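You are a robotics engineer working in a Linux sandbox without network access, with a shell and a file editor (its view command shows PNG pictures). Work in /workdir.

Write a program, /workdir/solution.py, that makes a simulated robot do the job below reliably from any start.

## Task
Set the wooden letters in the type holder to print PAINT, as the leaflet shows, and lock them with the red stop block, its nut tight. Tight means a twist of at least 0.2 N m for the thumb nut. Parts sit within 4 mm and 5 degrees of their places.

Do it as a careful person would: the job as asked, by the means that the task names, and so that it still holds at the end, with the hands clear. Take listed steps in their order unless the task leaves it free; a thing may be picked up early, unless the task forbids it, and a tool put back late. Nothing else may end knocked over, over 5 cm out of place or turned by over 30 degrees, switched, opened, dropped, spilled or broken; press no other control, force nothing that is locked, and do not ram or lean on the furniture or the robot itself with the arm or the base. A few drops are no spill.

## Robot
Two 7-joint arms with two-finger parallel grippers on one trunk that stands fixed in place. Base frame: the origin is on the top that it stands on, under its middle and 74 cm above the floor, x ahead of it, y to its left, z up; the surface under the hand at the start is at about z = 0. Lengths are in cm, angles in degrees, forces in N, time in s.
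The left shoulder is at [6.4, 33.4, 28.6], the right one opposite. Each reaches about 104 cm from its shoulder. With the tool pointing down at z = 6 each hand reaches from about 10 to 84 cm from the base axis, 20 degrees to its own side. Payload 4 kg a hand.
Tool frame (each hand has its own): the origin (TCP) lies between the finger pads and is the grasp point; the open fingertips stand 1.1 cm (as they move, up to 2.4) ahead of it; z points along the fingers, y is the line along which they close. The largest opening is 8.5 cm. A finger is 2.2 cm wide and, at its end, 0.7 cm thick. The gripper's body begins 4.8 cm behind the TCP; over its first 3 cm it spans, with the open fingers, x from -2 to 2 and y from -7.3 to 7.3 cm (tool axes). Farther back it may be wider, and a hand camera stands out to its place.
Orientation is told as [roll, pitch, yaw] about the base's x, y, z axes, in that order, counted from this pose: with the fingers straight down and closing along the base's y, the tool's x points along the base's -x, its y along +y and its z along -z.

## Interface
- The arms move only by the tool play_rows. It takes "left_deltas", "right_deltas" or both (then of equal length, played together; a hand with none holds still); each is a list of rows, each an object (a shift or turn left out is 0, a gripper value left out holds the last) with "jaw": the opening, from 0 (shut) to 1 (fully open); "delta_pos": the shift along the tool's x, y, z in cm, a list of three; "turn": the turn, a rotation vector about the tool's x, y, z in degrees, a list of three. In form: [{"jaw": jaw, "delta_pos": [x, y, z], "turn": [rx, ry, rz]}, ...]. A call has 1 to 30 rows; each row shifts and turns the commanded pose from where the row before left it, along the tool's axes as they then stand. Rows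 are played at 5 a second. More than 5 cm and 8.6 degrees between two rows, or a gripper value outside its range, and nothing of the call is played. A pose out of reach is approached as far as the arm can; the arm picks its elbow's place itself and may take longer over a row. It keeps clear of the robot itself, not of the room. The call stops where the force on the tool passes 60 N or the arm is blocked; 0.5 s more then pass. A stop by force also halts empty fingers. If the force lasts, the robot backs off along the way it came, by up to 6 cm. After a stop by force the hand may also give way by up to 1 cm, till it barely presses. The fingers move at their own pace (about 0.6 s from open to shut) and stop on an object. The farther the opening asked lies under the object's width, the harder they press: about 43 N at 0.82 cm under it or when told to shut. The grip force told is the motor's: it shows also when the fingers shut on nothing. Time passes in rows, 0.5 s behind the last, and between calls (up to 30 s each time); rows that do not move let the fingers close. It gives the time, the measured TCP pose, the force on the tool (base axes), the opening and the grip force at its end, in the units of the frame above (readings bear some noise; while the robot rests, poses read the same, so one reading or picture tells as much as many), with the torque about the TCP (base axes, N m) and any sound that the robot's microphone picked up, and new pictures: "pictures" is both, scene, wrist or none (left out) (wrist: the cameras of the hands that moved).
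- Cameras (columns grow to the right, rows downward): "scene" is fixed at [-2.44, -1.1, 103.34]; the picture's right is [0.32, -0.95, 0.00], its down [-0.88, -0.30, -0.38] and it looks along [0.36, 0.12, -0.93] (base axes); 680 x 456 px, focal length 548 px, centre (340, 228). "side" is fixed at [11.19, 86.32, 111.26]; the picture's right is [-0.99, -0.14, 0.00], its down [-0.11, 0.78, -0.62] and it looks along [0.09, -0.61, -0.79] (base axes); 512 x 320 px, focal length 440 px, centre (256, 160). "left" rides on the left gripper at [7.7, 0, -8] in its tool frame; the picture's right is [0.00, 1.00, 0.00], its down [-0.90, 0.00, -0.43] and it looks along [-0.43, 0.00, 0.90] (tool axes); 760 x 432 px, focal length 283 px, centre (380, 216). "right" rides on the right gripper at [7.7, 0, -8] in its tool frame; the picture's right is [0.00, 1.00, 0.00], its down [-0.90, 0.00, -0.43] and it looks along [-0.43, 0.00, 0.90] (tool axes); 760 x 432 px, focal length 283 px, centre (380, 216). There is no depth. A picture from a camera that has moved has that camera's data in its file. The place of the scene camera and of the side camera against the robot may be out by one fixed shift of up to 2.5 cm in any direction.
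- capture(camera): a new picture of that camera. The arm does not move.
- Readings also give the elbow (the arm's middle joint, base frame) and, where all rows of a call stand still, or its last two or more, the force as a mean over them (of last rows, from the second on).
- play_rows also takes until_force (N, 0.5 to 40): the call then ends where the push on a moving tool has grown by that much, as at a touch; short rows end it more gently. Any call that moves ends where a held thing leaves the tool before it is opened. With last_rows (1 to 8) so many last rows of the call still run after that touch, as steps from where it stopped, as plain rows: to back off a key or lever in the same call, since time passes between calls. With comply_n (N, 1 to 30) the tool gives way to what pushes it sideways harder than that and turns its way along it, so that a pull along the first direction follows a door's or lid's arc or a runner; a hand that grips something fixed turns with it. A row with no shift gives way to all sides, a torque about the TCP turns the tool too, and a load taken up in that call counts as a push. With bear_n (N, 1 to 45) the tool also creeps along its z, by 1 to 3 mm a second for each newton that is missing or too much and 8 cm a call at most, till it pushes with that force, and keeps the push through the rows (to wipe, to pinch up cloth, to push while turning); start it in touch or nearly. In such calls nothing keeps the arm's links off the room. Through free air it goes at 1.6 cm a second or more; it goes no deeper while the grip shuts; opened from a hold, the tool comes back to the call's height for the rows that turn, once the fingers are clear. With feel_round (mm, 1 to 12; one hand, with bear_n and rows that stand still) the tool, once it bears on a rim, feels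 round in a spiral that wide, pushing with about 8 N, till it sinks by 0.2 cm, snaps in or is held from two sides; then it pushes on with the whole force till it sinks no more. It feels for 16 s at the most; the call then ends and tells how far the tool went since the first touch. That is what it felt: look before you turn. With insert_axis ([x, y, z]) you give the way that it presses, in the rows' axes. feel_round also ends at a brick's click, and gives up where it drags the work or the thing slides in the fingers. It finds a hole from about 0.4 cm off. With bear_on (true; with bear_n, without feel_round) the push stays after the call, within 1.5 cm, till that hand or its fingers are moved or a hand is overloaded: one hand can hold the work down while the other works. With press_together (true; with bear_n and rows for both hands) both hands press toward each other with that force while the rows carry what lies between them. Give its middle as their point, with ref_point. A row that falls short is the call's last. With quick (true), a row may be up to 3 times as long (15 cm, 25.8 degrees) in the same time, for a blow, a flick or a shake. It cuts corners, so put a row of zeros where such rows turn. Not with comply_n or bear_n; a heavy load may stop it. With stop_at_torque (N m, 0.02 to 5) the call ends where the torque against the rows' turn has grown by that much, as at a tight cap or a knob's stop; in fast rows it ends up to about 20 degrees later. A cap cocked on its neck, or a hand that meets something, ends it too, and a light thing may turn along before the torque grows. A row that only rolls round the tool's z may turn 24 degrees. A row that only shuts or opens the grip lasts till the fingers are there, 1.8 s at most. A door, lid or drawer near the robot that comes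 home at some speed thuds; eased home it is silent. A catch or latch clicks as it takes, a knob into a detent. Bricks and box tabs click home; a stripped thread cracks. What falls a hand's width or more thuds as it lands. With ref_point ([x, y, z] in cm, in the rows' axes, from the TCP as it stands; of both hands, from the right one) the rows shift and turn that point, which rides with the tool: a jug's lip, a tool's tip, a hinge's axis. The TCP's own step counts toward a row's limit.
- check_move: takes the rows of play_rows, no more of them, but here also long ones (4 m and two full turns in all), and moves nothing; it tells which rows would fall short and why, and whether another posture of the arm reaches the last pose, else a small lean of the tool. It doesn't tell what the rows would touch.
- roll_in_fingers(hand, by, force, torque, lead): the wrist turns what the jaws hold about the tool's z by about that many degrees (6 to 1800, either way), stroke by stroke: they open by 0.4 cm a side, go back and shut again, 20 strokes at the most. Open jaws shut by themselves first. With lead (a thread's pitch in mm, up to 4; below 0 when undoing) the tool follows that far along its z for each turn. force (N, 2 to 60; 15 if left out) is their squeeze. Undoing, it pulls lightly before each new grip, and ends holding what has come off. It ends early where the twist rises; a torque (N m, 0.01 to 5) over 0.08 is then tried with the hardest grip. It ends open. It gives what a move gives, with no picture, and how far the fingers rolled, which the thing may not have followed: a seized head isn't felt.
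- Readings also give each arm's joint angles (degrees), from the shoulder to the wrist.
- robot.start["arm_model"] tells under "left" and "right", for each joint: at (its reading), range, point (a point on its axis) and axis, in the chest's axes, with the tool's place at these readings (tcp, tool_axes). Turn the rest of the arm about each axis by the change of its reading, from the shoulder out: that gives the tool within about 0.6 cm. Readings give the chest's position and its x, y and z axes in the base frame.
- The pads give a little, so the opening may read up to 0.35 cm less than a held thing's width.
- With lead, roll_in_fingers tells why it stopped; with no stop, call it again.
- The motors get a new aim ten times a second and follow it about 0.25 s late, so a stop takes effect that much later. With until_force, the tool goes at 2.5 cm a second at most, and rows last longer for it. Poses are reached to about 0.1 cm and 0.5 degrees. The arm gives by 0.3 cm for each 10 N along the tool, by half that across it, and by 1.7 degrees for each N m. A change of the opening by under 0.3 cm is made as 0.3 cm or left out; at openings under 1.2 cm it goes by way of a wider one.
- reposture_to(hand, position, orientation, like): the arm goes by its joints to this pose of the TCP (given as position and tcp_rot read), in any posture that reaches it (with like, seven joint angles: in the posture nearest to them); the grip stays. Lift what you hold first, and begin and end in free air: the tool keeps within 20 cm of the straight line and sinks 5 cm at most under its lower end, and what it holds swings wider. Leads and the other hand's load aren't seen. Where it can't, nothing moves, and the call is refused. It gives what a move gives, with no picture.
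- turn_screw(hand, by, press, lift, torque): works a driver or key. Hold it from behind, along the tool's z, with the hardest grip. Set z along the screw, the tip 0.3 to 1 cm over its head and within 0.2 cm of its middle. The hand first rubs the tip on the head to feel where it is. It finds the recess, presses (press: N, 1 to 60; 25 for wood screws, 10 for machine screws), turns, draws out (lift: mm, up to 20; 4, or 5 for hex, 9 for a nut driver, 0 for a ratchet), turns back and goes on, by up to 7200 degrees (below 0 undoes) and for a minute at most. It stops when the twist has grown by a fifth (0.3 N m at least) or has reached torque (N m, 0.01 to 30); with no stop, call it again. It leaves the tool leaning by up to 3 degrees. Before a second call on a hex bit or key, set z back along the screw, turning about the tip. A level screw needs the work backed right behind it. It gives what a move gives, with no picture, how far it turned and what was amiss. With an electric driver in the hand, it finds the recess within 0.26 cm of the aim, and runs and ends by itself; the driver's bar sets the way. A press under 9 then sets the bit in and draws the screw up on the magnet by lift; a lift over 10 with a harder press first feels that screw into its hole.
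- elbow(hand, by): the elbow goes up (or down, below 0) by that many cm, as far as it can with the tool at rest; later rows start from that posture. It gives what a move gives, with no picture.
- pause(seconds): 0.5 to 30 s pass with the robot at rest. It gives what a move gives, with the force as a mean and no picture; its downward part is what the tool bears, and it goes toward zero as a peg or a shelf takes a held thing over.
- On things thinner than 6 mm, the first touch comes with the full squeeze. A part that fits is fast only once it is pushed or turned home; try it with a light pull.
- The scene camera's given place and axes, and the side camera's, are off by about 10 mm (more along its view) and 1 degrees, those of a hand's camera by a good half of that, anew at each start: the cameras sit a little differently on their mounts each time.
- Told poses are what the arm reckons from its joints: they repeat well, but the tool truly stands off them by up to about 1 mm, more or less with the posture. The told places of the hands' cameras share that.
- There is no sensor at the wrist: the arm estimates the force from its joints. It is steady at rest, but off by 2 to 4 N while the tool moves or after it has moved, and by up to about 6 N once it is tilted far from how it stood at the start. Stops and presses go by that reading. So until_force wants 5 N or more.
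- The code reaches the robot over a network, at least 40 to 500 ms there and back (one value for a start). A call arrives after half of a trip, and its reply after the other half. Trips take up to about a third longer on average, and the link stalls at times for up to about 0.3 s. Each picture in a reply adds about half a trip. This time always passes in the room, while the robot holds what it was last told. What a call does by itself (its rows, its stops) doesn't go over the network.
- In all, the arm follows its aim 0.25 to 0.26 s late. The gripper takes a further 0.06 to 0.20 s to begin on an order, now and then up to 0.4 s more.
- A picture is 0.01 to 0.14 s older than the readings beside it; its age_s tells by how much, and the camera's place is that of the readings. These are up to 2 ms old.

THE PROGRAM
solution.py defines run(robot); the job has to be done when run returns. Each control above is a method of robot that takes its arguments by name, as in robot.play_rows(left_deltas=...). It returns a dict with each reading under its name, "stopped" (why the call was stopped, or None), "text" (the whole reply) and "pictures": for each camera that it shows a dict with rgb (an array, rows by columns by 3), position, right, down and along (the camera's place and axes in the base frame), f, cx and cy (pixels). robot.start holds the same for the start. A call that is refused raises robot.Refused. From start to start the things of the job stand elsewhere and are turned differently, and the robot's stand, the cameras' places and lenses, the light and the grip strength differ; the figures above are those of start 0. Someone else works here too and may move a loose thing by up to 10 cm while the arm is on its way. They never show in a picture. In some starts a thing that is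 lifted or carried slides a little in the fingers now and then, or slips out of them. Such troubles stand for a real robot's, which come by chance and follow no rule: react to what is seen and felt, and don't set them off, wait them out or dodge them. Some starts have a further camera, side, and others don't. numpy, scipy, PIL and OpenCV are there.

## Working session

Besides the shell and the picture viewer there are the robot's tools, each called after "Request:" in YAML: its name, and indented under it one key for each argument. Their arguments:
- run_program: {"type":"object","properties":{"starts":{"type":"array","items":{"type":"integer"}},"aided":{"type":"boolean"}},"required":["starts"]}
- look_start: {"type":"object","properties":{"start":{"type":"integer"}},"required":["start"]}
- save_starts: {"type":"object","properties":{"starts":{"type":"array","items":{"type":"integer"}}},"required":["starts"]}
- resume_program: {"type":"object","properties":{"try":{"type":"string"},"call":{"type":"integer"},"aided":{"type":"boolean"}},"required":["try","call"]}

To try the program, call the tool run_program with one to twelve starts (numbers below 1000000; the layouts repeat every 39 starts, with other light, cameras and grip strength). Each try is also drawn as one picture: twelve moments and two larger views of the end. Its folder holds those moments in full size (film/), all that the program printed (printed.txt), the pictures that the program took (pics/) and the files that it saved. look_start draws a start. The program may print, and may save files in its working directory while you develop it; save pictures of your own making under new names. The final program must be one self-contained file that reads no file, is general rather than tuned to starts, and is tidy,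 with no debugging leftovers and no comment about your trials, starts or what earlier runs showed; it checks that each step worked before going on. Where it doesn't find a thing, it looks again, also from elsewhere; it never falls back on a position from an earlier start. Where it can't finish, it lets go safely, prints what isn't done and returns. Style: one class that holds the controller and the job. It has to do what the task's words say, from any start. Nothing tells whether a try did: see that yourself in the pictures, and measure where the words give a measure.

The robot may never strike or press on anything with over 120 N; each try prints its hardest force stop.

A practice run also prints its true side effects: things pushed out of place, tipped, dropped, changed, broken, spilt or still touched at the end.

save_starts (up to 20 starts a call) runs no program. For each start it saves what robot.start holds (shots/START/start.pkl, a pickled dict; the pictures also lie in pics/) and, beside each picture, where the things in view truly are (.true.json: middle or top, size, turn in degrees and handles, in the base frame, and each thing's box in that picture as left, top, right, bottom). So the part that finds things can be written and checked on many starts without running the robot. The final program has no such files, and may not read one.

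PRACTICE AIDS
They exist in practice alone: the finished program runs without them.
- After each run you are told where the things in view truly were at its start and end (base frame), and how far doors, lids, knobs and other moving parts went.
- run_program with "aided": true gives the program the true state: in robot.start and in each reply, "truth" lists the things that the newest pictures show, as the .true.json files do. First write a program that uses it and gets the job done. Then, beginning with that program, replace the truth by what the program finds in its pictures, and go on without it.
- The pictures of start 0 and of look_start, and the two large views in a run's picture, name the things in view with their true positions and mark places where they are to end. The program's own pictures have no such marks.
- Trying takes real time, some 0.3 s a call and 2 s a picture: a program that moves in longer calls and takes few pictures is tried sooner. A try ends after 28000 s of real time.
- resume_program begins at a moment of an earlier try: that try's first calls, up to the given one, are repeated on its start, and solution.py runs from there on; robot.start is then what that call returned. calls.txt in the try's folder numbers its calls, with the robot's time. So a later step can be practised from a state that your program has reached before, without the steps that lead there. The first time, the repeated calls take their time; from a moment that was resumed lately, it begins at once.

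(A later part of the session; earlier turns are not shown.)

```bash
cd /workdir; ls; wc -l src/*.py
```

```text
__pycache__
cases
dev
pics
runs
shots
solution.py
src
start0
tmp
  189 src/a_head.py
   39 src/b_init.py
  113 src/c_models.py
  142 src/d_fit.py
  114 src/e_arm.py
  205 src/f_plan.py
  290 src/g_see.py
  426 src/h_job.py
 1518 total
```

```bash
cd /workdir; cat src/g_see.py
```

```text
    # ---------------------------------------------------------------- seeing

    def picture(self, camera):
        return self.view_of(camera, self.robot.capture(camera=camera)["pictures"][camera])

    def view_of(self, camera, picture):
        """The picture with its geometry, and a mask of where the robot doesn't cover it."""
        told = frame(picture["position"])
        told[:3, :3] = Rotation.from_matrix(
            np.c_[picture["right"], picture["down"], picture["along"]]).as_matrix()
        if camera not in self.told_mount:
            self.told_mount[camera] = inv(self.tool[camera]) @ told
        self.mount.setdefault(camera, self.told_mount[camera])
        view = Record(camera=camera, rgb=np.asarray(picture["rgb"], np.float32), f=picture["f"],
                      centre=np.array([picture["cx"], picture["cy"]]) - 0.5,
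                      carrier=told @ inv(self.told_mount[camera]))
        if camera in HANDS:
            self.tool[camera] = view.carrier
            if self.opening[camera] > OPEN - 0.05 and len(self.finger_views[camera]) < 5:
                self.calibrate(view)

        height, width = view.rgb.shape[:2]
        grid = np.dstack(np.meshgrid(np.arange(1.5, width, 4), np.arange(1.5, height, 4)))
        eye = self.eye(view)
        rays = np.insert(grid - view.centre, 2, view.f, axis=2) @ eye[:3, :3].T
        body = [self.body_balls(hand, self.joints[hand], self.opening[hand]) for hand in HANDS]
        covered = self.shaded(eye[:3, 3], rays, np.vstack([POST, *body]))
        clear = cv2.resize((~covered).astype(np.float32), (width, height))
        view.clear = cv2.erode(clear, np.ones((3, 3)))
        return view

    @staticmethod
    def tones(rgb):
        red, green, blue = np.moveaxis(np.log(rgb + 8, dtype=np.float32), -1, 0)
        return red, red - green, green - blue

    def table_colour(self, view):
        """How the camera sees the table top: the commonest yellowish tone in its wide views."""
        samples = self.table_samples.setdefault(view.camera, [])
        if not samples or (len(samples) < 6 and view.carrier[2, 3] > 25):
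            samples.append(cv2.blur(view.rgb, (5, 5))[::6, ::6].reshape(-1, 3))
        rgb = np.vstack(samples)
        red, warm, yellow = self.tones(rgb)
        likely = (red > 4.5) & (yellow > 0.2) & (warm > 0) & (warm < 0.82 * yellow)
        counts = np.histogram2d(warm[likely], yellow[likely], 70, [(0, 0.7)] * 2)[0]
        peak = np.unravel_index(ndimage.gaussian_filter(counts, 1.5).argmax(), counts.shape)
        off = np.hypot(warm - (peak[0] + 0.5) / 100, yellow - (peak[1] + 0.5) / 100)
        return np.percentile(rgb[off < off.min() + 0.04], 60, axis=0)

    def classify(self, view):
        """For each surface colour, how likely it is that each pixel shows it."""
        balance = (TABLE_RGB / self.table_colour(view)).astype(np.float32)
        tones = self.tones(cv2.GaussianBlur(view.rgb, (0, 0), 0.7) * balance)
        odds = {colour: sum(float(weight / np.prod(spread)) * np.exp(
                    -sum(((tone - m) / s) ** 2 for tone, m, s in zip(tones, mean, spread)) / 2)
                    for weight, mean, spread in mixture)
                for colour, mixture in COLOURS.items()}
        total = sum(odds.values()) + 5
        shows = {colour: odds[colour] / total for colour in odds}
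        shows["print"] = shows["dark"] + shows["grey"] + shows["block"]
        shows["wood"] = shows["block"] + 0.55 * shows["table"] + 0.35 * shows["board"]
        shows["brass"][view.rgb[..., 1] > 242] = 1      # glare
        shows["hole"] = np.clip(2 * (ndimage.grey_closing(tones[0], 25) - tones[0]), 0, 1)
        return shows

    def draw(self, name, pose, eye, to_pixels, size):
        """The thing as the eye sees it: each pixel's place in PALETTE, and if it is well lit."""
        labels = np.zeros((*size, 2), np.uint8)
        shape, local = self.shapes[name], (eye - pose[:3, 3]) @ pose[:3, :3]
        corners = np.int32(np.clip(to_pixels(apply(pose, shape.corners)), -4e3, 4e3) * 8)
        facing = ((local - shape.corners[shape.first[:-1]]) * shape.normals).sum(axis=1) > 0
        for i in np.flatnonzero(facing)[::1 if local[2] > shape.middle[2] * 2 else -1]:
            _, normal, colour = shape.faces[i]
            lit = pose[2, :3] @ normal > 0.45 or colour == "white"
            cv2.fillPoly(labels, [corners[shape.first[i]:shape.first[i + 1]]],
                         (PALETTE.index(colour), int(lit)), cv2.LINE_8, 3)
        return labels

    def draw_in(self, view, name, pose):
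        eye = self.eye(view)
        return self.draw(name, pose, eye[:3, 3], lambda at: self.pixels(view, apply(inv(eye), at)),
                         view.clear.shape)

    def lies(self, name, turns):
        """The ways in which a thing can lie, each with a point of it that catches the eye."""
        if name == "leaflet":
            return [(frame((0, 0, 0.55), (60, 0, 0)), (*np.mean(outline, axis=0), 0))
                    for colour, outline in PRINTS[:4] if colour == "red"]
        poses = [frame(turn=turn) for turn in turns]
        for pose in poses:
            pose[2, 3] = 0.3 * (name != "holder") - self.lowest(name, pose)
        return [(pose, self.shapes[name].middle) for pose in poses]

    def ground(self, view, colour, height, spacing):
        """Points of a level grid, and how far the picture shows this colour there."""
        eye = self.eye(view)
        points = np.dstack(np.meshgrid(np.arange(-10, 105, spacing), np.arange(-80, 95, spacing),
                                       height))
        at = self.pixels(view, apply(inv(eye), points))
        shows = self.sample(view.shows[colour] * view.unexplained, at)
        return points, shows * (norm(points[..., :2] - eye[:2, 3], axis=2) < 1.6 * eye[2, 3])

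    def seeds(self, view, search):
        """Points over the table where the colour of the search gathers, the strongest first."""
        points, shows = self.ground(view, search.colour, 1.5, 0.25)
        pooled = cv2.GaussianBlur(shows, (0, 0), 4 * search.pool)
        peaks = (pooled > 0.2) & (pooled == ndimage.maximum_filter(pooled, int(14 * search.pool)))
        return points[peaks][np.argsort(-pooled[peaks])][:4 + 2 * len(search.names)]

    def guesses(self, view, search, seed, lies):
        """Match the things, lying in these ways and turned every way, to the colours at a seed."""
        eye, scale = self.eye(view), search.scale
        reach = int(search.reach * scale)
        half = int(scale * (0.6 * self.shapes[search.names[0]].size.max() + 2))
        size = (fft.next_fast_len(2 * (half + reach) + 1, True),) * 2

        def to_pixels(points):
            rays = points - eye[:3, 3]
            level = eye[:2, 3] + rays[:, :2] * (seed[2] - eye[2, 3]) / np.minimum(rays[:, 2:], -1)
            return (level - seed[:2]) * scale + half

        steps = (np.arange(size[0]) - half - reach) / scale
        at = self.pixels(view, apply(inv(eye), seed + np.dstack(np.meshgrid(steps, steps, 0))))
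        known = self.sample(view.unexplained, at)
        evidence = fft.rfft2([(2 * self.sample(view.shows[c], at) - 1) * known for c in PALETTE])
        for name, (lie, mark) in lies:
            height = apply(lie, mark)[2]
            foot = eye[:3, 3] + (seed - eye[:3, 3]) * (eye[2, 3] - height) / (eye[2, 3] - seed[2])
            period = SYMMETRY.get(name, 360) if abs(lie[2, 2]) > 0.99 else 360
            poses = [frame(foot, (0, 0, yaw)) @ nudged(lie, -apply(lie, mark))
                     for yaw in range(0, period, 6 if name in LARGE else 10)]
            labels = np.array([self.draw(name, pose, eye[:3, 3], to_pixels, (2 * half + 1,) * 2)
                               for pose in poses])[..., 0]
            spectra = sum(evidence[i] * fft.rfft2(np.float32(labels == i), size).conj()
                          for i in range(1, len(PALETTE)) if (labels == i).any())
            scores = fft.irfft2(spectra, size)[:, :2 * reach + 1, :2 * reach + 1] / scale ** 2
            tops = scores.max(axis=(1, 2))
            peaks = np.flatnonzero(tops == ndimage.maximum_filter1d(tops, 5, mode="wrap"))
            for best in peaks[np.argsort(-tops[peaks])][:1 if name in LETTERS else 3]:
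                row, column = np.unravel_index(scores[best].argmax(), scores[best].shape)
                shift = np.array([column - reach, row - reach, 0]) / scale
                yield Record(name=name, pose=nudged(poses[best], shift), score=tops[best])

    def judge(self, name, guess, view):
        """Refine a guess, and tell how well the edges, the colours and the pattern bear it out."""
        eye = self.eye(view)
        sight = eye[:3, 3] - guess[:3, 3]
        resolution = view.f / norm(sight)
        lean = 6 if abs(guess[2, 2]) > 0.99 else 12
        slack = (2, 2, 0.1, 0.3, 0.3, 4) if name in LARGE else (1, 1, 0.5, lean, lean, 6)
        if view.camera not in HANDS:
            slack = np.maximum(slack, (0, 0, 2, 1, 1, 0))
        reach = np.clip(resolution * self.shapes[name].size.max() / 14, 3, 12)
        others = {other: self.things[other] for other in self.things.keys() & LARGE}
        lifts = [0]
        if name not in LARGE and self.hidden(guess[None, :3, 3] * (1, 1, 0), eye[:3, 3], others)[0]:
            lifts = [0, 0.7, 1.5, 2.7]      # it may lie on the holder or on what is in it
        pose, edges = max((self.fit(name, nudged(guess, sight * lift / sight[2]), [view], slack,
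                                    reach, others) for lift in lifts), key=lambda fit: fit[1])
        if name not in LARGE:
            pose = nudged(pose, sight * max(0, -self.lowest(name, pose)) / sight[2])
        if name == "nut" and abs(pose[2, 2]) > 0.95:
            pose = spun(pose, view.carrier)

        drawing = self.draw_in(view, name, pose)
        inside = (cv2.erode(drawing[..., 0], np.ones((3, 3))) > 0) & (view.clear > 0.5)
        labels, bright = drawing[inside].T
        colours = pattern = 0.0
        if bright.sum() > 20:
            colours = np.choose(labels, [view.shows[colour][inside] for colour in PALETTE]).mean()
            light = labels[bright > 0] < PALETTE.index("dark")
            shade = np.log(view.rgb[inside, 0] + 8)[bright > 0]
            pattern = unit(light - light.mean()) @ unit(shade - shade.mean())
        outline = self.pixels(view, apply(inv(eye) @ pose, self.shapes[name].edges[:, :3]))
        return Record(name=name, pose=pose, inside=inside, resolution=resolution,
                      seen=self.sample(view.clear, outline).mean(), edges=edges, colours=colours,
                      pattern=pattern, score=(edges + colours + pattern - 1.1) * len(labels) ** 0.5)

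    def sightings(self, view, search, names):
        """What the picture bears out, where things last were or at seeds; the surest first."""
        lies = [(name, lie) for name in names for lie in self.lies(name, search.turns)]
        results = [self.judge(thing, pose, view)
                   for thing, pose in {**self.hints, **self.things}.items()
                   if any(name == thing and abs(tilt_of(lie) - tilt_of(pose)) < 15
                          for name, (lie, _) in lies)]
        for seed in self.seeds(view, search):
            guesses = sorted(self.guesses(view, search, seed, lies), key=lambda g: -g.score)
            results += [self.judge(guess.name, guess.pose, view)
                        for guess in guesses[:3 + len(search.turns)]
                        if guess.score > max(0.5, 0.6 * guesses[0].score)]
        for r in results: r.toppled = search.turns != UPRIGHT; r.taken = False; view.log.append(r)  #DEV
        return [result for result in sorted(results, key=lambda result: -result.score)
                if min(result.edges, result.colours) > 0.55 and result.pattern > search.pattern
                and result.seen > (0.3 if result.name == "leaflet" else 0.7)]

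    def claim(self, view, name, pose):
        """How strongly the thing accounts for each pixel; only the holder may have things on it."""
        labels = self.draw_in(view, name, pose)[..., 0]
        if name == "holder":
            return np.choose(labels, [0, *(view.shows[colour] for colour in PALETTE[1:])])
        return 2.5 * (labels > 0)

    def note(self, sighting, firm):
        """Keep a firm sighting unless a sharper one is at hand, and any other as a hint."""
        name = sighting.name
        if firm and (name not in self.things or sighting.resolution > min(8, self.sharpness[name])):
            self.things[name], self.sharpness[name] = sighting.pose, sighting.resolution
        self.hints[name] = sighting.pose

    def spot(self, view, wanted=None):
        """Note the things and the free spots in the picture; the wanted one may have toppled."""
        view.shows = self.classify(view)
        claims = {name: self.claim(view, name, self.tool[self.hand] @ pose)
                  for name, pose in self.held.items()}
        scores = {}
        view.log = []  #DEV
        for search in SEARCHES:
            upright = search.turns == UPRIGHT
            names = [name for name in search.names
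                     if name not in [*self.seated, *self.held] and (upright or name == wanted)]
            if not names:
                continue
            claimed = sum(claims[name] for name in claims if name not in names)
            view.unexplained = np.float32(view.clear * np.maximum(0, 1 - claimed))
            for sighting in self.sightings(view, search, names):
                name, score = sighting.name, search.likely * sighting.score
                rivalry = sum(claims[rival][sighting.inside].mean()
                              for rival in claims.keys() - {name})
                if score > scores.get(name, 0) and sighting.colours > rivalry + 0.15:
                    scores[name], claims[name] = score, self.claim(view, name, sighting.pose)
                    for r in view.log: r.taken = r is sighting if r.name == name else r.taken  #DEV
                    self.note(sighting, name == "leaflet" or (
                        view.camera in HANDS and (upright or sighting.resolution > 8)))
            for name in LARGE.intersection(names, self.things) - claims.keys():
                claims[name] = self.claim(view, name, self.things[name])
        if view.camera in HANDS:
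            points, table = self.ground(view, "table", 0, 1)
            free = cv2.erode(cv2.blur(table, (3, 3)), np.ones((7, 7))) > 0.6
            self.bare.update(map(tuple, points[::2, ::2][free[::2, ::2]]))

    def measure_held(self, name, view):
        """Find how the part sits in the fingers, in which it may have slid."""
        view, fits = self.from_tool(view), []
        for x, z, pitch in itertools.product((0, -0.4, 0.4), (0, 0.35, 0.7), (0, -9, 9)):
            guess = nudged(self.held[name], (x, 0, z), (0, pitch, 0))
            pose, quality = self.fit(name, guess, [view], (0.2, 0.03, 0.2, 0.3, 3, 0.5), 3)
            fits.append((quality - 0.3 * norm(pose - self.held[name]), quality, pose))
        _, quality, pose = max(fits, key=lambda fit: fit[0])
        print("  held", name, round(quality, 2), (pose - self.held[name])[:3, 3].round(2), turn_of(pose @ inv(self.held[name])).round(1))  #DEV
        if quality < 0.35:
            raise RuntimeError(f"the {name} has shifted in the fingers")
        self.held[name] = pose

    def track_holder(self, view):
        """Measure the holder afresh; tells whether it still is about where it was."""
        view = Record(**vars(view))
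        for name, pose in self.held.items():
            part = self.draw_in(view, name, view.carrier @ pose)[..., 0]
            view.clear = view.clear * (cv2.dilate(part, np.ones((17, 17))) == 0)
        guess = levelled(self.things["holder"])
        guess[2, 3] = 0
        shifts = (0, 0, 0), (0, -0.25, 0), (0, 0.25, 0), (0, -1, 0), (0, 1, 0), (-1, 0, 0)
        fits = [self.fit("holder", guess @ frame(shift), [view], (0.3, 0.3, 0.1, 0.3, 0.3, 2),
                         reach, self.things, guess, np.mean)
                for shift in shifts for reach in (4, 8)]
        pose, quality = max(fits, key=lambda fit: fit[1] - 0.2 * np.tanh(3 * norm(fit[0] - guess)))
        print("  holder", round(quality, 2), (inv(self.things["holder"]) @ pose)[:3, 3].round(2), turn_of(pose @ inv(self.things["holder"])).round(1))  #DEV
        if quality > 0.72:
            self.things["holder"] = pose
        else:
            self.lose("holder")
        return "holder" in self.things

    def inspect(self, name, height=0.0, slack=(0.3, 0.3, 0.02)):
        """Look how far the part is off its place, expecting it about that height above it."""
        view = self.picture(self.hand)
        if not self.track_holder(view):
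            raise RuntimeError("the holder has moved")
        place = self.things["holder"] @ self.places[name]
        fits = [self.fit(name, nudged(place, (0, 0, height)), [view], (*slack, 0.5, 0.5, 2), reach,
                         self.things) for reach in (2, 4, 7)]
        pose, quality = max(fits, key=lambda fit: fit[1])
        miss = inv(place) @ pose
        print("  sits", name, round(quality, 2), miss[:3, 3].round(2), turn_of(miss).round(1))  #DEV
        if quality < 0.5 or tilt_of(miss) > 3:
            raise RuntimeError(f"the {name} isn't seen at its place")
        if name not in self.held:
            self.things[name] = pose
        return miss[:3, 3]
```

```bash
cd /workdir; cat src/h_job.py
```

```text
    # ---------------------------------------------------------------- looking for things

    def lose(self, name):
        if name in self.things:
            self.hints[name] = self.things.pop(name)

    def look_at(self, point, distance, wanted=None):
        """Look down on the point with a hand's camera; tells whether that could be done."""
        eyes = np.array([frame((*point[:2], 0), (0, 0, yaw)) @ frame(turn=(180 + lean, 0, 0))
                         @ frame((0, 0, -distance))
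                         for lean in (0, -25, 25) for yaw in range(0, 360, 45)])
        options = []
        for hand in [self.hand] if self.held else HANDS:
            costs, postures = self.rate(hand, eyes @ inv(self.mount[hand]), OPEN)
            costs[8:] += 60
            options.append((hand, costs, postures))
        arrived = self.go(*options)
        if arrived:
            self.spot(self.picture(self.hand), wanted)
        return arrived

    def find(self, name):
        """See to it that the thing's pose is known.

        Follow hints; without any, look in widening circles, from high up and then from closer.
        """
        def hinted():
            return name in self.hints and all(norm(self.hints[name][:3, 3] - point) > 5
                                              for point in followed)

        near = self.hints.get(name, self.things.get("holder", self.tool[self.hand]))[:2, 3]
        looks, followed = [], []
        for distance, spacing in ((40, 21), (26, 9)):
            points = sorted(itertools.product(range(12, 90, spacing), range(-63, 90, spacing)),
                            key=lambda point: norm(point - near))
            looks += [(point, distance) for point in points
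                      if "leaflet" in self.things or norm(point) < 45][:18]
        while name not in self.things:
            if hinted():
                followed.append(self.hints[name][:3, 3])
                moved = self.look_at(followed[-1], 30, name)
            elif looks:
                moved = self.look_at(*looks.pop(0), name)
            else:
                raise LookupError(f"the {name} is nowhere to be seen")
            if moved and name not in self.things and not hinted():
                self.spot(self.picture("scene"))

    # ---------------------------------------------------------------- choosing a grip

    def grip(self, name, facing, pitch, height, shift):
        """The tool's pose in a part's frame, and the part's width between the jaws.

        facing turns the part's axes so that z is up and the jaws close along y. The hand leans
        about y by pitch, is off the middle by shift, and its fingertips are height above the foot.
        """
        shape = self.shapes[name]
        _, width, tall = np.abs(shape.size @ facing[:3, :3])
        width = min(width, shape.size.max())
        lean = np.radians(pitch)
        pivot = height - tall / 2 + HALF_FINGER * (abs(np.sin(lean)) + np.cos(lean))
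        return (frame(shape.middle) @ facing @ frame((shift, 0, pivot), (180, 0, 0))
                @ frame(turn=(0, pitch, 0)) @ frame((0, 0, HALF_FINGER - self.tip(width)))), width

    def setting_grips(self, name):
        """The grips with which the part goes into the holder, their width and their drawbacks."""
        yaws, pitches = (range(0, 360, 30), (0,)) if name == "nut" else ((0, 180), (0, -12, 12))
        aside = frame((max(0, HALF_FINGER + 0.2 - self.shapes[name].size[0] / 2), 0, 0))
        grips, drawbacks = [], []
        for yaw, pitch, higher in itertools.product(yaws, pitches, (0, 0.25)):
            grip, width = self.grip(name, frame(turn=(0, 0, yaw)), pitch,
                                    higher + (0.55 if name == "nut" else 1.08), 0)
            grips.append(aside @ grip)
            drawbacks.append(20 * abs(pitch) + 1200 * higher)
        return np.array(grips), width, np.array(drawbacks, float)

    def rate_picking(self, hand, tools, width):
        return self.rate(hand, tools, width + JAW_PLAY, tools @ frame((0, 0, -STANDOFF)), OPEN)

    def rate_placing(self, hand, tools, width):
        return self.rate(hand, tools, width + JAW_PLAY, frame((0, 0, CARRY)) @ tools)

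    def direct_plans(self, name):
        """Ways to pick the part up where it lies and set it in the holder with the same grip."""
        if tilt_of(self.things[name]) > (20 if name == "nut" else 50):
            return
        grips, width, drawbacks = self.setting_grips(name)
        for hand in HANDS:
            placing = self.rate_placing(hand, self.entry(name) @ grips, width)[0]
            for yaw in range(0, 360, SYMMETRY.get(name, 360)):
                pose = self.things[name] @ frame(turn=(0, 0, yaw))
                picking, postures = self.rate_picking(hand, pose @ grips, width)
                for cost, posture, grip in zip(picking + placing / 2 + drawbacks, postures, grips):
                    yield Record(cost=cost, hand=hand, posture=posture, pose=pose, grip=grip,
                                 width=width, stage=None)

    def free_spots(self, pose):
        """Bare spots of the table top, clear of things and near both the pose and the holder."""
        spots = np.array([*self.bare] or [pose[:3, 3] * (1, 1, 0)], float)
        gaps = [norm(spots - self.arms[hand].points[0] * (1, 1, 0), axis=1) - 21 for hand in HANDS]
        gaps.append(norm(spots, axis=1) - 10)
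        gaps += [outside(self.shapes[name].boxes[0], apply(inv(other), spots))
                 for name, other in self.things.items() if other is not pose]
        drawback = (norm(spots - self.things.get("holder", pose)[:3, 3], axis=1)
                    + 0.5 * norm(spots - pose[:3, 3], axis=1)
                    + 15 * np.maximum(0, 8 - np.min(gaps, axis=0)))
        return spots[np.argsort(drawback)[:25:6]]

    def staging_plans(self, name, spot, righting):
        """Ways to move an awkward part to the spot, and if asked to roll it nearer to upright."""
        pose = self.things[name]
        facings = [frame(turn=turn) for turn in Rotation.create_group("O").as_rotvec(degrees=True)]
        facings.sort(key=lambda facing: tilt_of(pose @ facing))
        allowed = tilt_of(facings[0]) + 1 - 45 * righting
        tall = abs(self.shapes[name].size @ facings[0][:3, 2])
        heights = min(tall, 2.6) * np.array([0.14, 0.3, 0.5])
        manners = list(itertools.product((0, -22, 22, 40, 55), heights, (0, -0.7, 0.7)))
        for hand, facing in itertools.product(HANDS, facings[:4]):
            stages = [frame(spot, (0, 0, yaw)) @ frame(turn=(0, roll, 0)) @ inv(facing)
                      for roll in (0, -77, 77) for yaw in range(0, 360, 45)]
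            stages = [nudged(stage, (0, 0, -self.lowest(name, stage)))
                      for stage in stages if tilt_of(stage) < allowed]
            if not stages:
                continue
            grips, (width, *_) = zip(*(self.grip(name, facing, *manner) for manner in manners))
            picking, postures = self.rate_picking(hand, pose @ np.array(grips), width)
            picking += np.abs(manners) @ ((2, 800, 300) if name == "nut" else (2, 150, 50))
            moves = list(itertools.product(np.flatnonzero(np.isfinite(picking)), stages))
            if moves:
                tools = np.array([stage @ grips[i] for i, stage in moves])
                for (i, stage), placing in zip(moves, self.rate_placing(hand, tools, width)[0]):
                    yield Record(cost=picking[i] + placing / 2, hand=hand, posture=postures[i],
                                 pose=pose, grip=grips[i], width=width, stage=stage)

    def choose_plan(self, name):
        """The best way to handle the part: straight to the holder, or else via a free spot."""
        options = [self.direct_plans(name)]
        options += [self.staging_plans(name, spot, righting) for righting in (True, False)
                    for spot in self.free_spots(self.things[name])]
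        return next(filter(None, map(self.cheapest, options)), None)

    # ---------------------------------------------------------------- handling the parts

    def approach(self, name):
        """Plan a grip and look closely from there, till plan and picture agree; gives the view."""
        view = None
        for _ in range(5):
            self.find("holder")
            self.find(name)
            plan = self.choose_plan(name)
            if not plan:
                self.lose(name)
                raise RuntimeError(f"there is no way to grip the {name}")
            self.plan = plan
            if (view and view.camera == plan.hand
                    and alike(plan.pose @ plan.grip @ frame((0, 0, -STANDOFF)), view.carrier, 35)
                    and abs(plan.posture[6] - self.joints[plan.hand][6]) < 120):
                return view
            if not self.travel(plan.hand, plan.posture):
                raise RuntimeError(f"something is in the way to the {name}")
            if self.opening[self.hand] < OPEN - 0.2:
                self.set_jaws(OPEN)
            self.lose(name)
            view = self.picture(self.hand)
            self.spot(view, name)
            view = view if name in self.things else None
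        raise RuntimeError(f"the {name} could not be approached")

    def straddle(self, name, view):
        """Bring the open fingers down around the part, after a last look from just above it."""
        plan = self.plan
        self.set_jaws(plan.width + JAW_PLAY)
        self.glide(plan.pose @ plan.grip @ frame((0, 0, -3.2)))
        views = [view, self.picture(self.hand)]
        slack = np.array([1.0, 1, 1, 5, 5, 5])
        pose = self.fit(name, plan.pose, views, slack, others=self.things)[0]
        if tilt_of(pose) < 3.5:
            pose, slack[3:5] = levelled(pose), 0
        prior, height = pose, self.lowest(name, pose)
        if height < 0.2:        # it stands on the table top
            prior, slack[2] = nudged(pose, (0, 0, -height)), 0.01
        pose = self.fit(name, pose, views, slack, 3, self.things, prior)[0]
        if name == "nut":
            pose = spun(pose, plan.pose)
        quality = self.fit(name, pose, views[1:], (0.1, 0.1, 0.1, 1, 1, 1), 2, self.things)[1]
        print("  close", name, round(quality, 2), pose[:3, 3].round(2), round(tilt_of(pose), 1), (inv(plan.pose) @ pose)[:3, 3].round(2), turn_of(inv(plan.pose) @ pose).round(1))  #DEV
        if quality < 0.4:
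            raise RuntimeError(f"the {name} is no longer where it was")
        self.things[name] = pose
        self.glide(pose @ plan.grip @ frame((0, 0, -2.2)))
        self.glide(pose @ plan.grip, step=0.25, until_force=8)
        if norm((inv(self.tool[self.hand]) @ pose @ plan.grip)[:3, 3]) > 0.45:
            raise RuntimeError(f"the fingers met something above the {name}")

    def take(self, name):
        """Shut the fingers, which centres and squares the part between them, and lift it."""
        self.set_jaws(self.plan.width - 0.8)
        miss = inv(self.tool[self.hand]) @ self.things[name] @ self.plan.grip
        self.held[name] = (frame(miss[:3, 3] * (1, 0, 1), turn_of(miss) * (0, 1, 0))
                           @ inv(self.plan.grip))
        self.lose(name)
        self.check_hold(name)
        self.rise(CARRY + 1)
        self.check_hold(name)
        if self.plan.stage is None and self.opening[self.hand] > self.plan.width + 0.08:
            raise RuntimeError(f"the {name} sits askew in the fingers")

    def holding(self):
        return -0.4 < self.opening[self.hand] - self.plan.width < 0.25

    def check_hold(self, name):
        if not self.holding():
            raise RuntimeError(f"the {name} isn't properly in the fingers")

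    def carry(self, name, *goals):
        """Bring the held part to just above the handiest of the goals."""
        tools = np.array([nudged(goal, (0, 0, lift)) for goal in goals for lift in (0, 1)])
        costs, postures = self.rate_placing(self.hand, tools @ inv(self.held[name]),
                                            self.plan.width)
        costs[1::2] += 300
        if not self.go((self.hand, costs, postures)):
            raise RuntimeError(f"the {name} can't be put in place as it is held")
        self.check_hold(name)

    def release(self, name):
        """Open the fingers a little and draw them back."""
        width = self.plan.width
        if name in self.held:
            self.things[name] = self.tool[self.hand] @ self.held.pop(name)
            width = max(width, self.opening[self.hand])
        if self.opening[self.hand] < width + JAW_PLAY / 2:
            self.set_jaws(width + JAW_PLAY)
        self.glide(self.tool[self.hand] @ frame((0, 0, -7)))

    def put_down(self, name):
        """Lower the held part until it stands, and let go."""
        tool = self.tool[self.hand]
        height = self.lowest(name, tool @ self.held[name])
        self.glide(nudged(tool, (0, 0, -height - 0.1)), step=0.25, until_force=8)
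        self.release(name)

    def entry(self, name):
        """The pose in which the part goes into the holder, a little off its place."""
        return self.things["holder"] @ self.places[name] @ frame(ENTRY.get(name, ENTRY["letter"]))

    def aim(self, name):
        """Measure the held part and the holder in one picture; tells if the holder was there."""
        self.check_hold(name)
        view = self.picture(self.hand)
        self.measure_held(name, view)
        return self.track_holder(view)

    def lower(self, name):
        """Take the held part to the holder and down to its rim; gives the tool's pose for entry."""
        hover = (0, 0, {"stop": 3.1, "nut": 1.0}.get(name, 1.6))
        for _ in range(4):
            self.find("holder")
            self.carry(name, self.entry(name))
            if self.aim(name):
                self.glide(nudged(self.entry(name), hover) @ inv(self.held[name]), step=0.7)
                if self.aim(name):
                    return self.entry(name) @ inv(self.held[name])
            self.rise(CARRY)
        raise RuntimeError("the holder could not be measured")

    def insert(self, name):
        """Set the held block in the channel, feeling round if it catches, and slide it home."""
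        goal = self.lower(name)
        self.glide(nudged(goal, (0, 0, (self.tool[self.hand] - goal)[2, 3] - 0.3)), step=0.2)
        self.glide(nudged(goal, (0, 0, -0.05)), step=0.15, until_force=8)
        for width in (3, 5, None):
            self.check_hold(name)
            if (self.tool[self.hand] - goal)[2, 3] < 0.35:
                break
            if not width:
                raise RuntimeError(f"the {name} doesn't go into the channel")
            self.play([{}] * 4, bear_n=10, feel_round=width)

        along = self.things["holder"][:3, 0]
        home = nudged(goal, -ENTRY.get(name, ENTRY["letter"])[0] * along)
        for push in range(3):
            gap = (self.tool[self.hand] - home)[:3, 3] @ along
            if push and gap < 0.12:
                break
            self.glide(nudged(self.tool[self.hand], (0, 0, 0.05) - (gap + 0.25) * along),
                       step=0.08, until_force=8)
        self.release(name)

    def on_stud(self):
        miss = inv(self.entry("nut")) @ self.things["nut"]
        return norm(miss[:2, 3]) < 0.35 and tilt_of(miss) < 12

    def start_nut(self):
        """Set the held nut down on the stud, and anew until it is seen to be centred on it."""
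        goal = self.lower("nut")
        for _ in range(4):
            self.glide(nudged(goal, (0, 0, 0.4)), step=0.2)
            self.glide(nudged(goal, (0, 0, -0.6)), step=0.1, until_force=6)
            self.check_hold("nut")
            miss = self.inspect("nut", ENTRY["nut"][2]) * (1, 1, 0)
            if norm(miss) < 0.16:
                self.things["nut"] = self.tool[self.hand] @ self.held.pop("nut")
                return
            goal = nudged(self.tool[self.hand], -self.things["holder"][:3, :3] @ miss)
            self.rise(0.4)
        raise RuntimeError("the nut doesn't go on the stud")

    def run_down(self):
        """Roll the nut down its thread, following it by eye; gives the twist that it took.

        The twist has a margin, which is cut while the fingers slip on a nut that is already down.
        """
        twist = 1.5 * TIGHT
        for _ in range(6):
            stopped = self.read(self.robot.roll_in_fingers(
                hand=self.hand, by=1800, force=15, torque=twist, lead=1.0))["stopped"]
            if stopped:
                slip = re.search(r"slip, at about ([\d.]+) N m", stopped)
                return float(slip[1]) if slip else twist * ("torque asked" in stopped)
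            if self.inspect("nut", 0.3, (0.04, 0.04, 0.6))[2] < 0.03:
                twist = (twist + TIGHT) / 2
            centred = levelled(self.things["nut"]) @ self.setting_grips("nut")[0][0]
            self.glide(spun(centred, self.tool[self.hand]), step=0.2)
        return 0.0

    def tighten(self):
        """Run the nut down and wring it, till the noisy reading of the twist leaves no doubt.

        Weak fingers slip short of that, and get the nut as far as they can stroke by stroke.
        """
        if self.run_down() < TIGHT:
            raise RuntimeError("the nut didn't come tight")
        start = self.tool[self.hand] @ frame(turn=(0, 0, -20))
        for _ in range(10):
            self.glide(start)
            self.set_jaws(0)
            stopped = self.play([{"turn": [0, 0, 1.3]}] * 30, stop_at_torque=2.5 * TIGHT)["stopped"]
            self.set_jaws(self.plan.width + JAW_PLAY)
            if stopped:
                break
        self.release("nut")

    def recover(self, name):
        """After a setback, put down what is still in the hand and get clear."""
        if self.plan:
            self.tried[self.plan.hand].append(self.plan.pose @ self.plan.grip)
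        if self.held and self.holding():
            self.rise(max(0, 9 - self.tool[self.hand][2, 3]))
            pose = self.tool[self.hand] @ self.held[name]
            foot = *pose[:2, 3], self.lowest(name, pose)
            with contextlib.suppress(RuntimeError, self.robot.Refused):
                self.carry(name, *(nudged(pose, spot - foot) for spot in self.free_spots(pose)))
            self.put_down(name)
        elif self.held:
            self.release(name)
            self.lose(name)
        elif self.plan and self.tool[self.hand][2, 3] < 9:
            self.release(name)

    # ---------------------------------------------------------------- the job

    def survey(self):
        """Raise the hands, find the leaflet and the holder, and clear the space over them."""
        pictures = self.robot.start["pictures"]
        for camera in pictures:
            self.spot(self.view_of(camera, pictures[camera]))
        for self.hand in HANDS:
            self.rise(max(0, WAITING - self.tool[self.hand][2, 3]))
            self.spot(self.picture(self.hand))
        self.rest = dict(self.joints)
        self.find("leaflet")
        self.find("holder")
        for hand in reversed(HANDS):
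            self.choose_rest(hand)
        self.spot(self.picture("scene"))
        self.look_at(self.things["holder"][:3, 3], 40)

    def set_part(self, name):
        """Take the part to its place, or to a spot where it can be gripped better."""
        self.plan = None
        self.straddle(name, self.approach(name))
        if name == "nut" and self.on_stud():
            self.tighten()
        else:
            self.take(name)
            if self.plan.stage is not None:
                self.carry(name, self.plan.stage)
                self.put_down(name)
                return
            if name == "nut":
                self.start_nut()
                self.tighten()
            else:
                self.insert(name)
        if norm(self.inspect(name)) > 0.22:
            raise RuntimeError(f"the {name} doesn't sit in its place")
        self.seat(name)

    def work(self):
        troubles = RuntimeError, self.robot.Refused
        try:
            self.survey()
            for name in ORDER:
                for _ in range(ATTEMPTS):
                    try:
                        self.set_part(name)
                    except troubles as trouble:
                        print(f"Setback: {trouble}")
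                        self.recover(name)
                    if name in self.seated:
                        break
                else:
                    break
        except (LookupError, *troubles) as trouble:
            print(f"Giving up: {trouble}")
        with contextlib.suppress(*troubles):
            for name in list(self.held):
                self.put_down(name)
            self.retire()
        left = ORDER[len(self.seated):]
        print(f"Not done: {', '.join(left)} not in place, the type isn't locked." if left
              else "PAINT is set and locked.")


def run(robot):
    Typesetter(robot).work()
```

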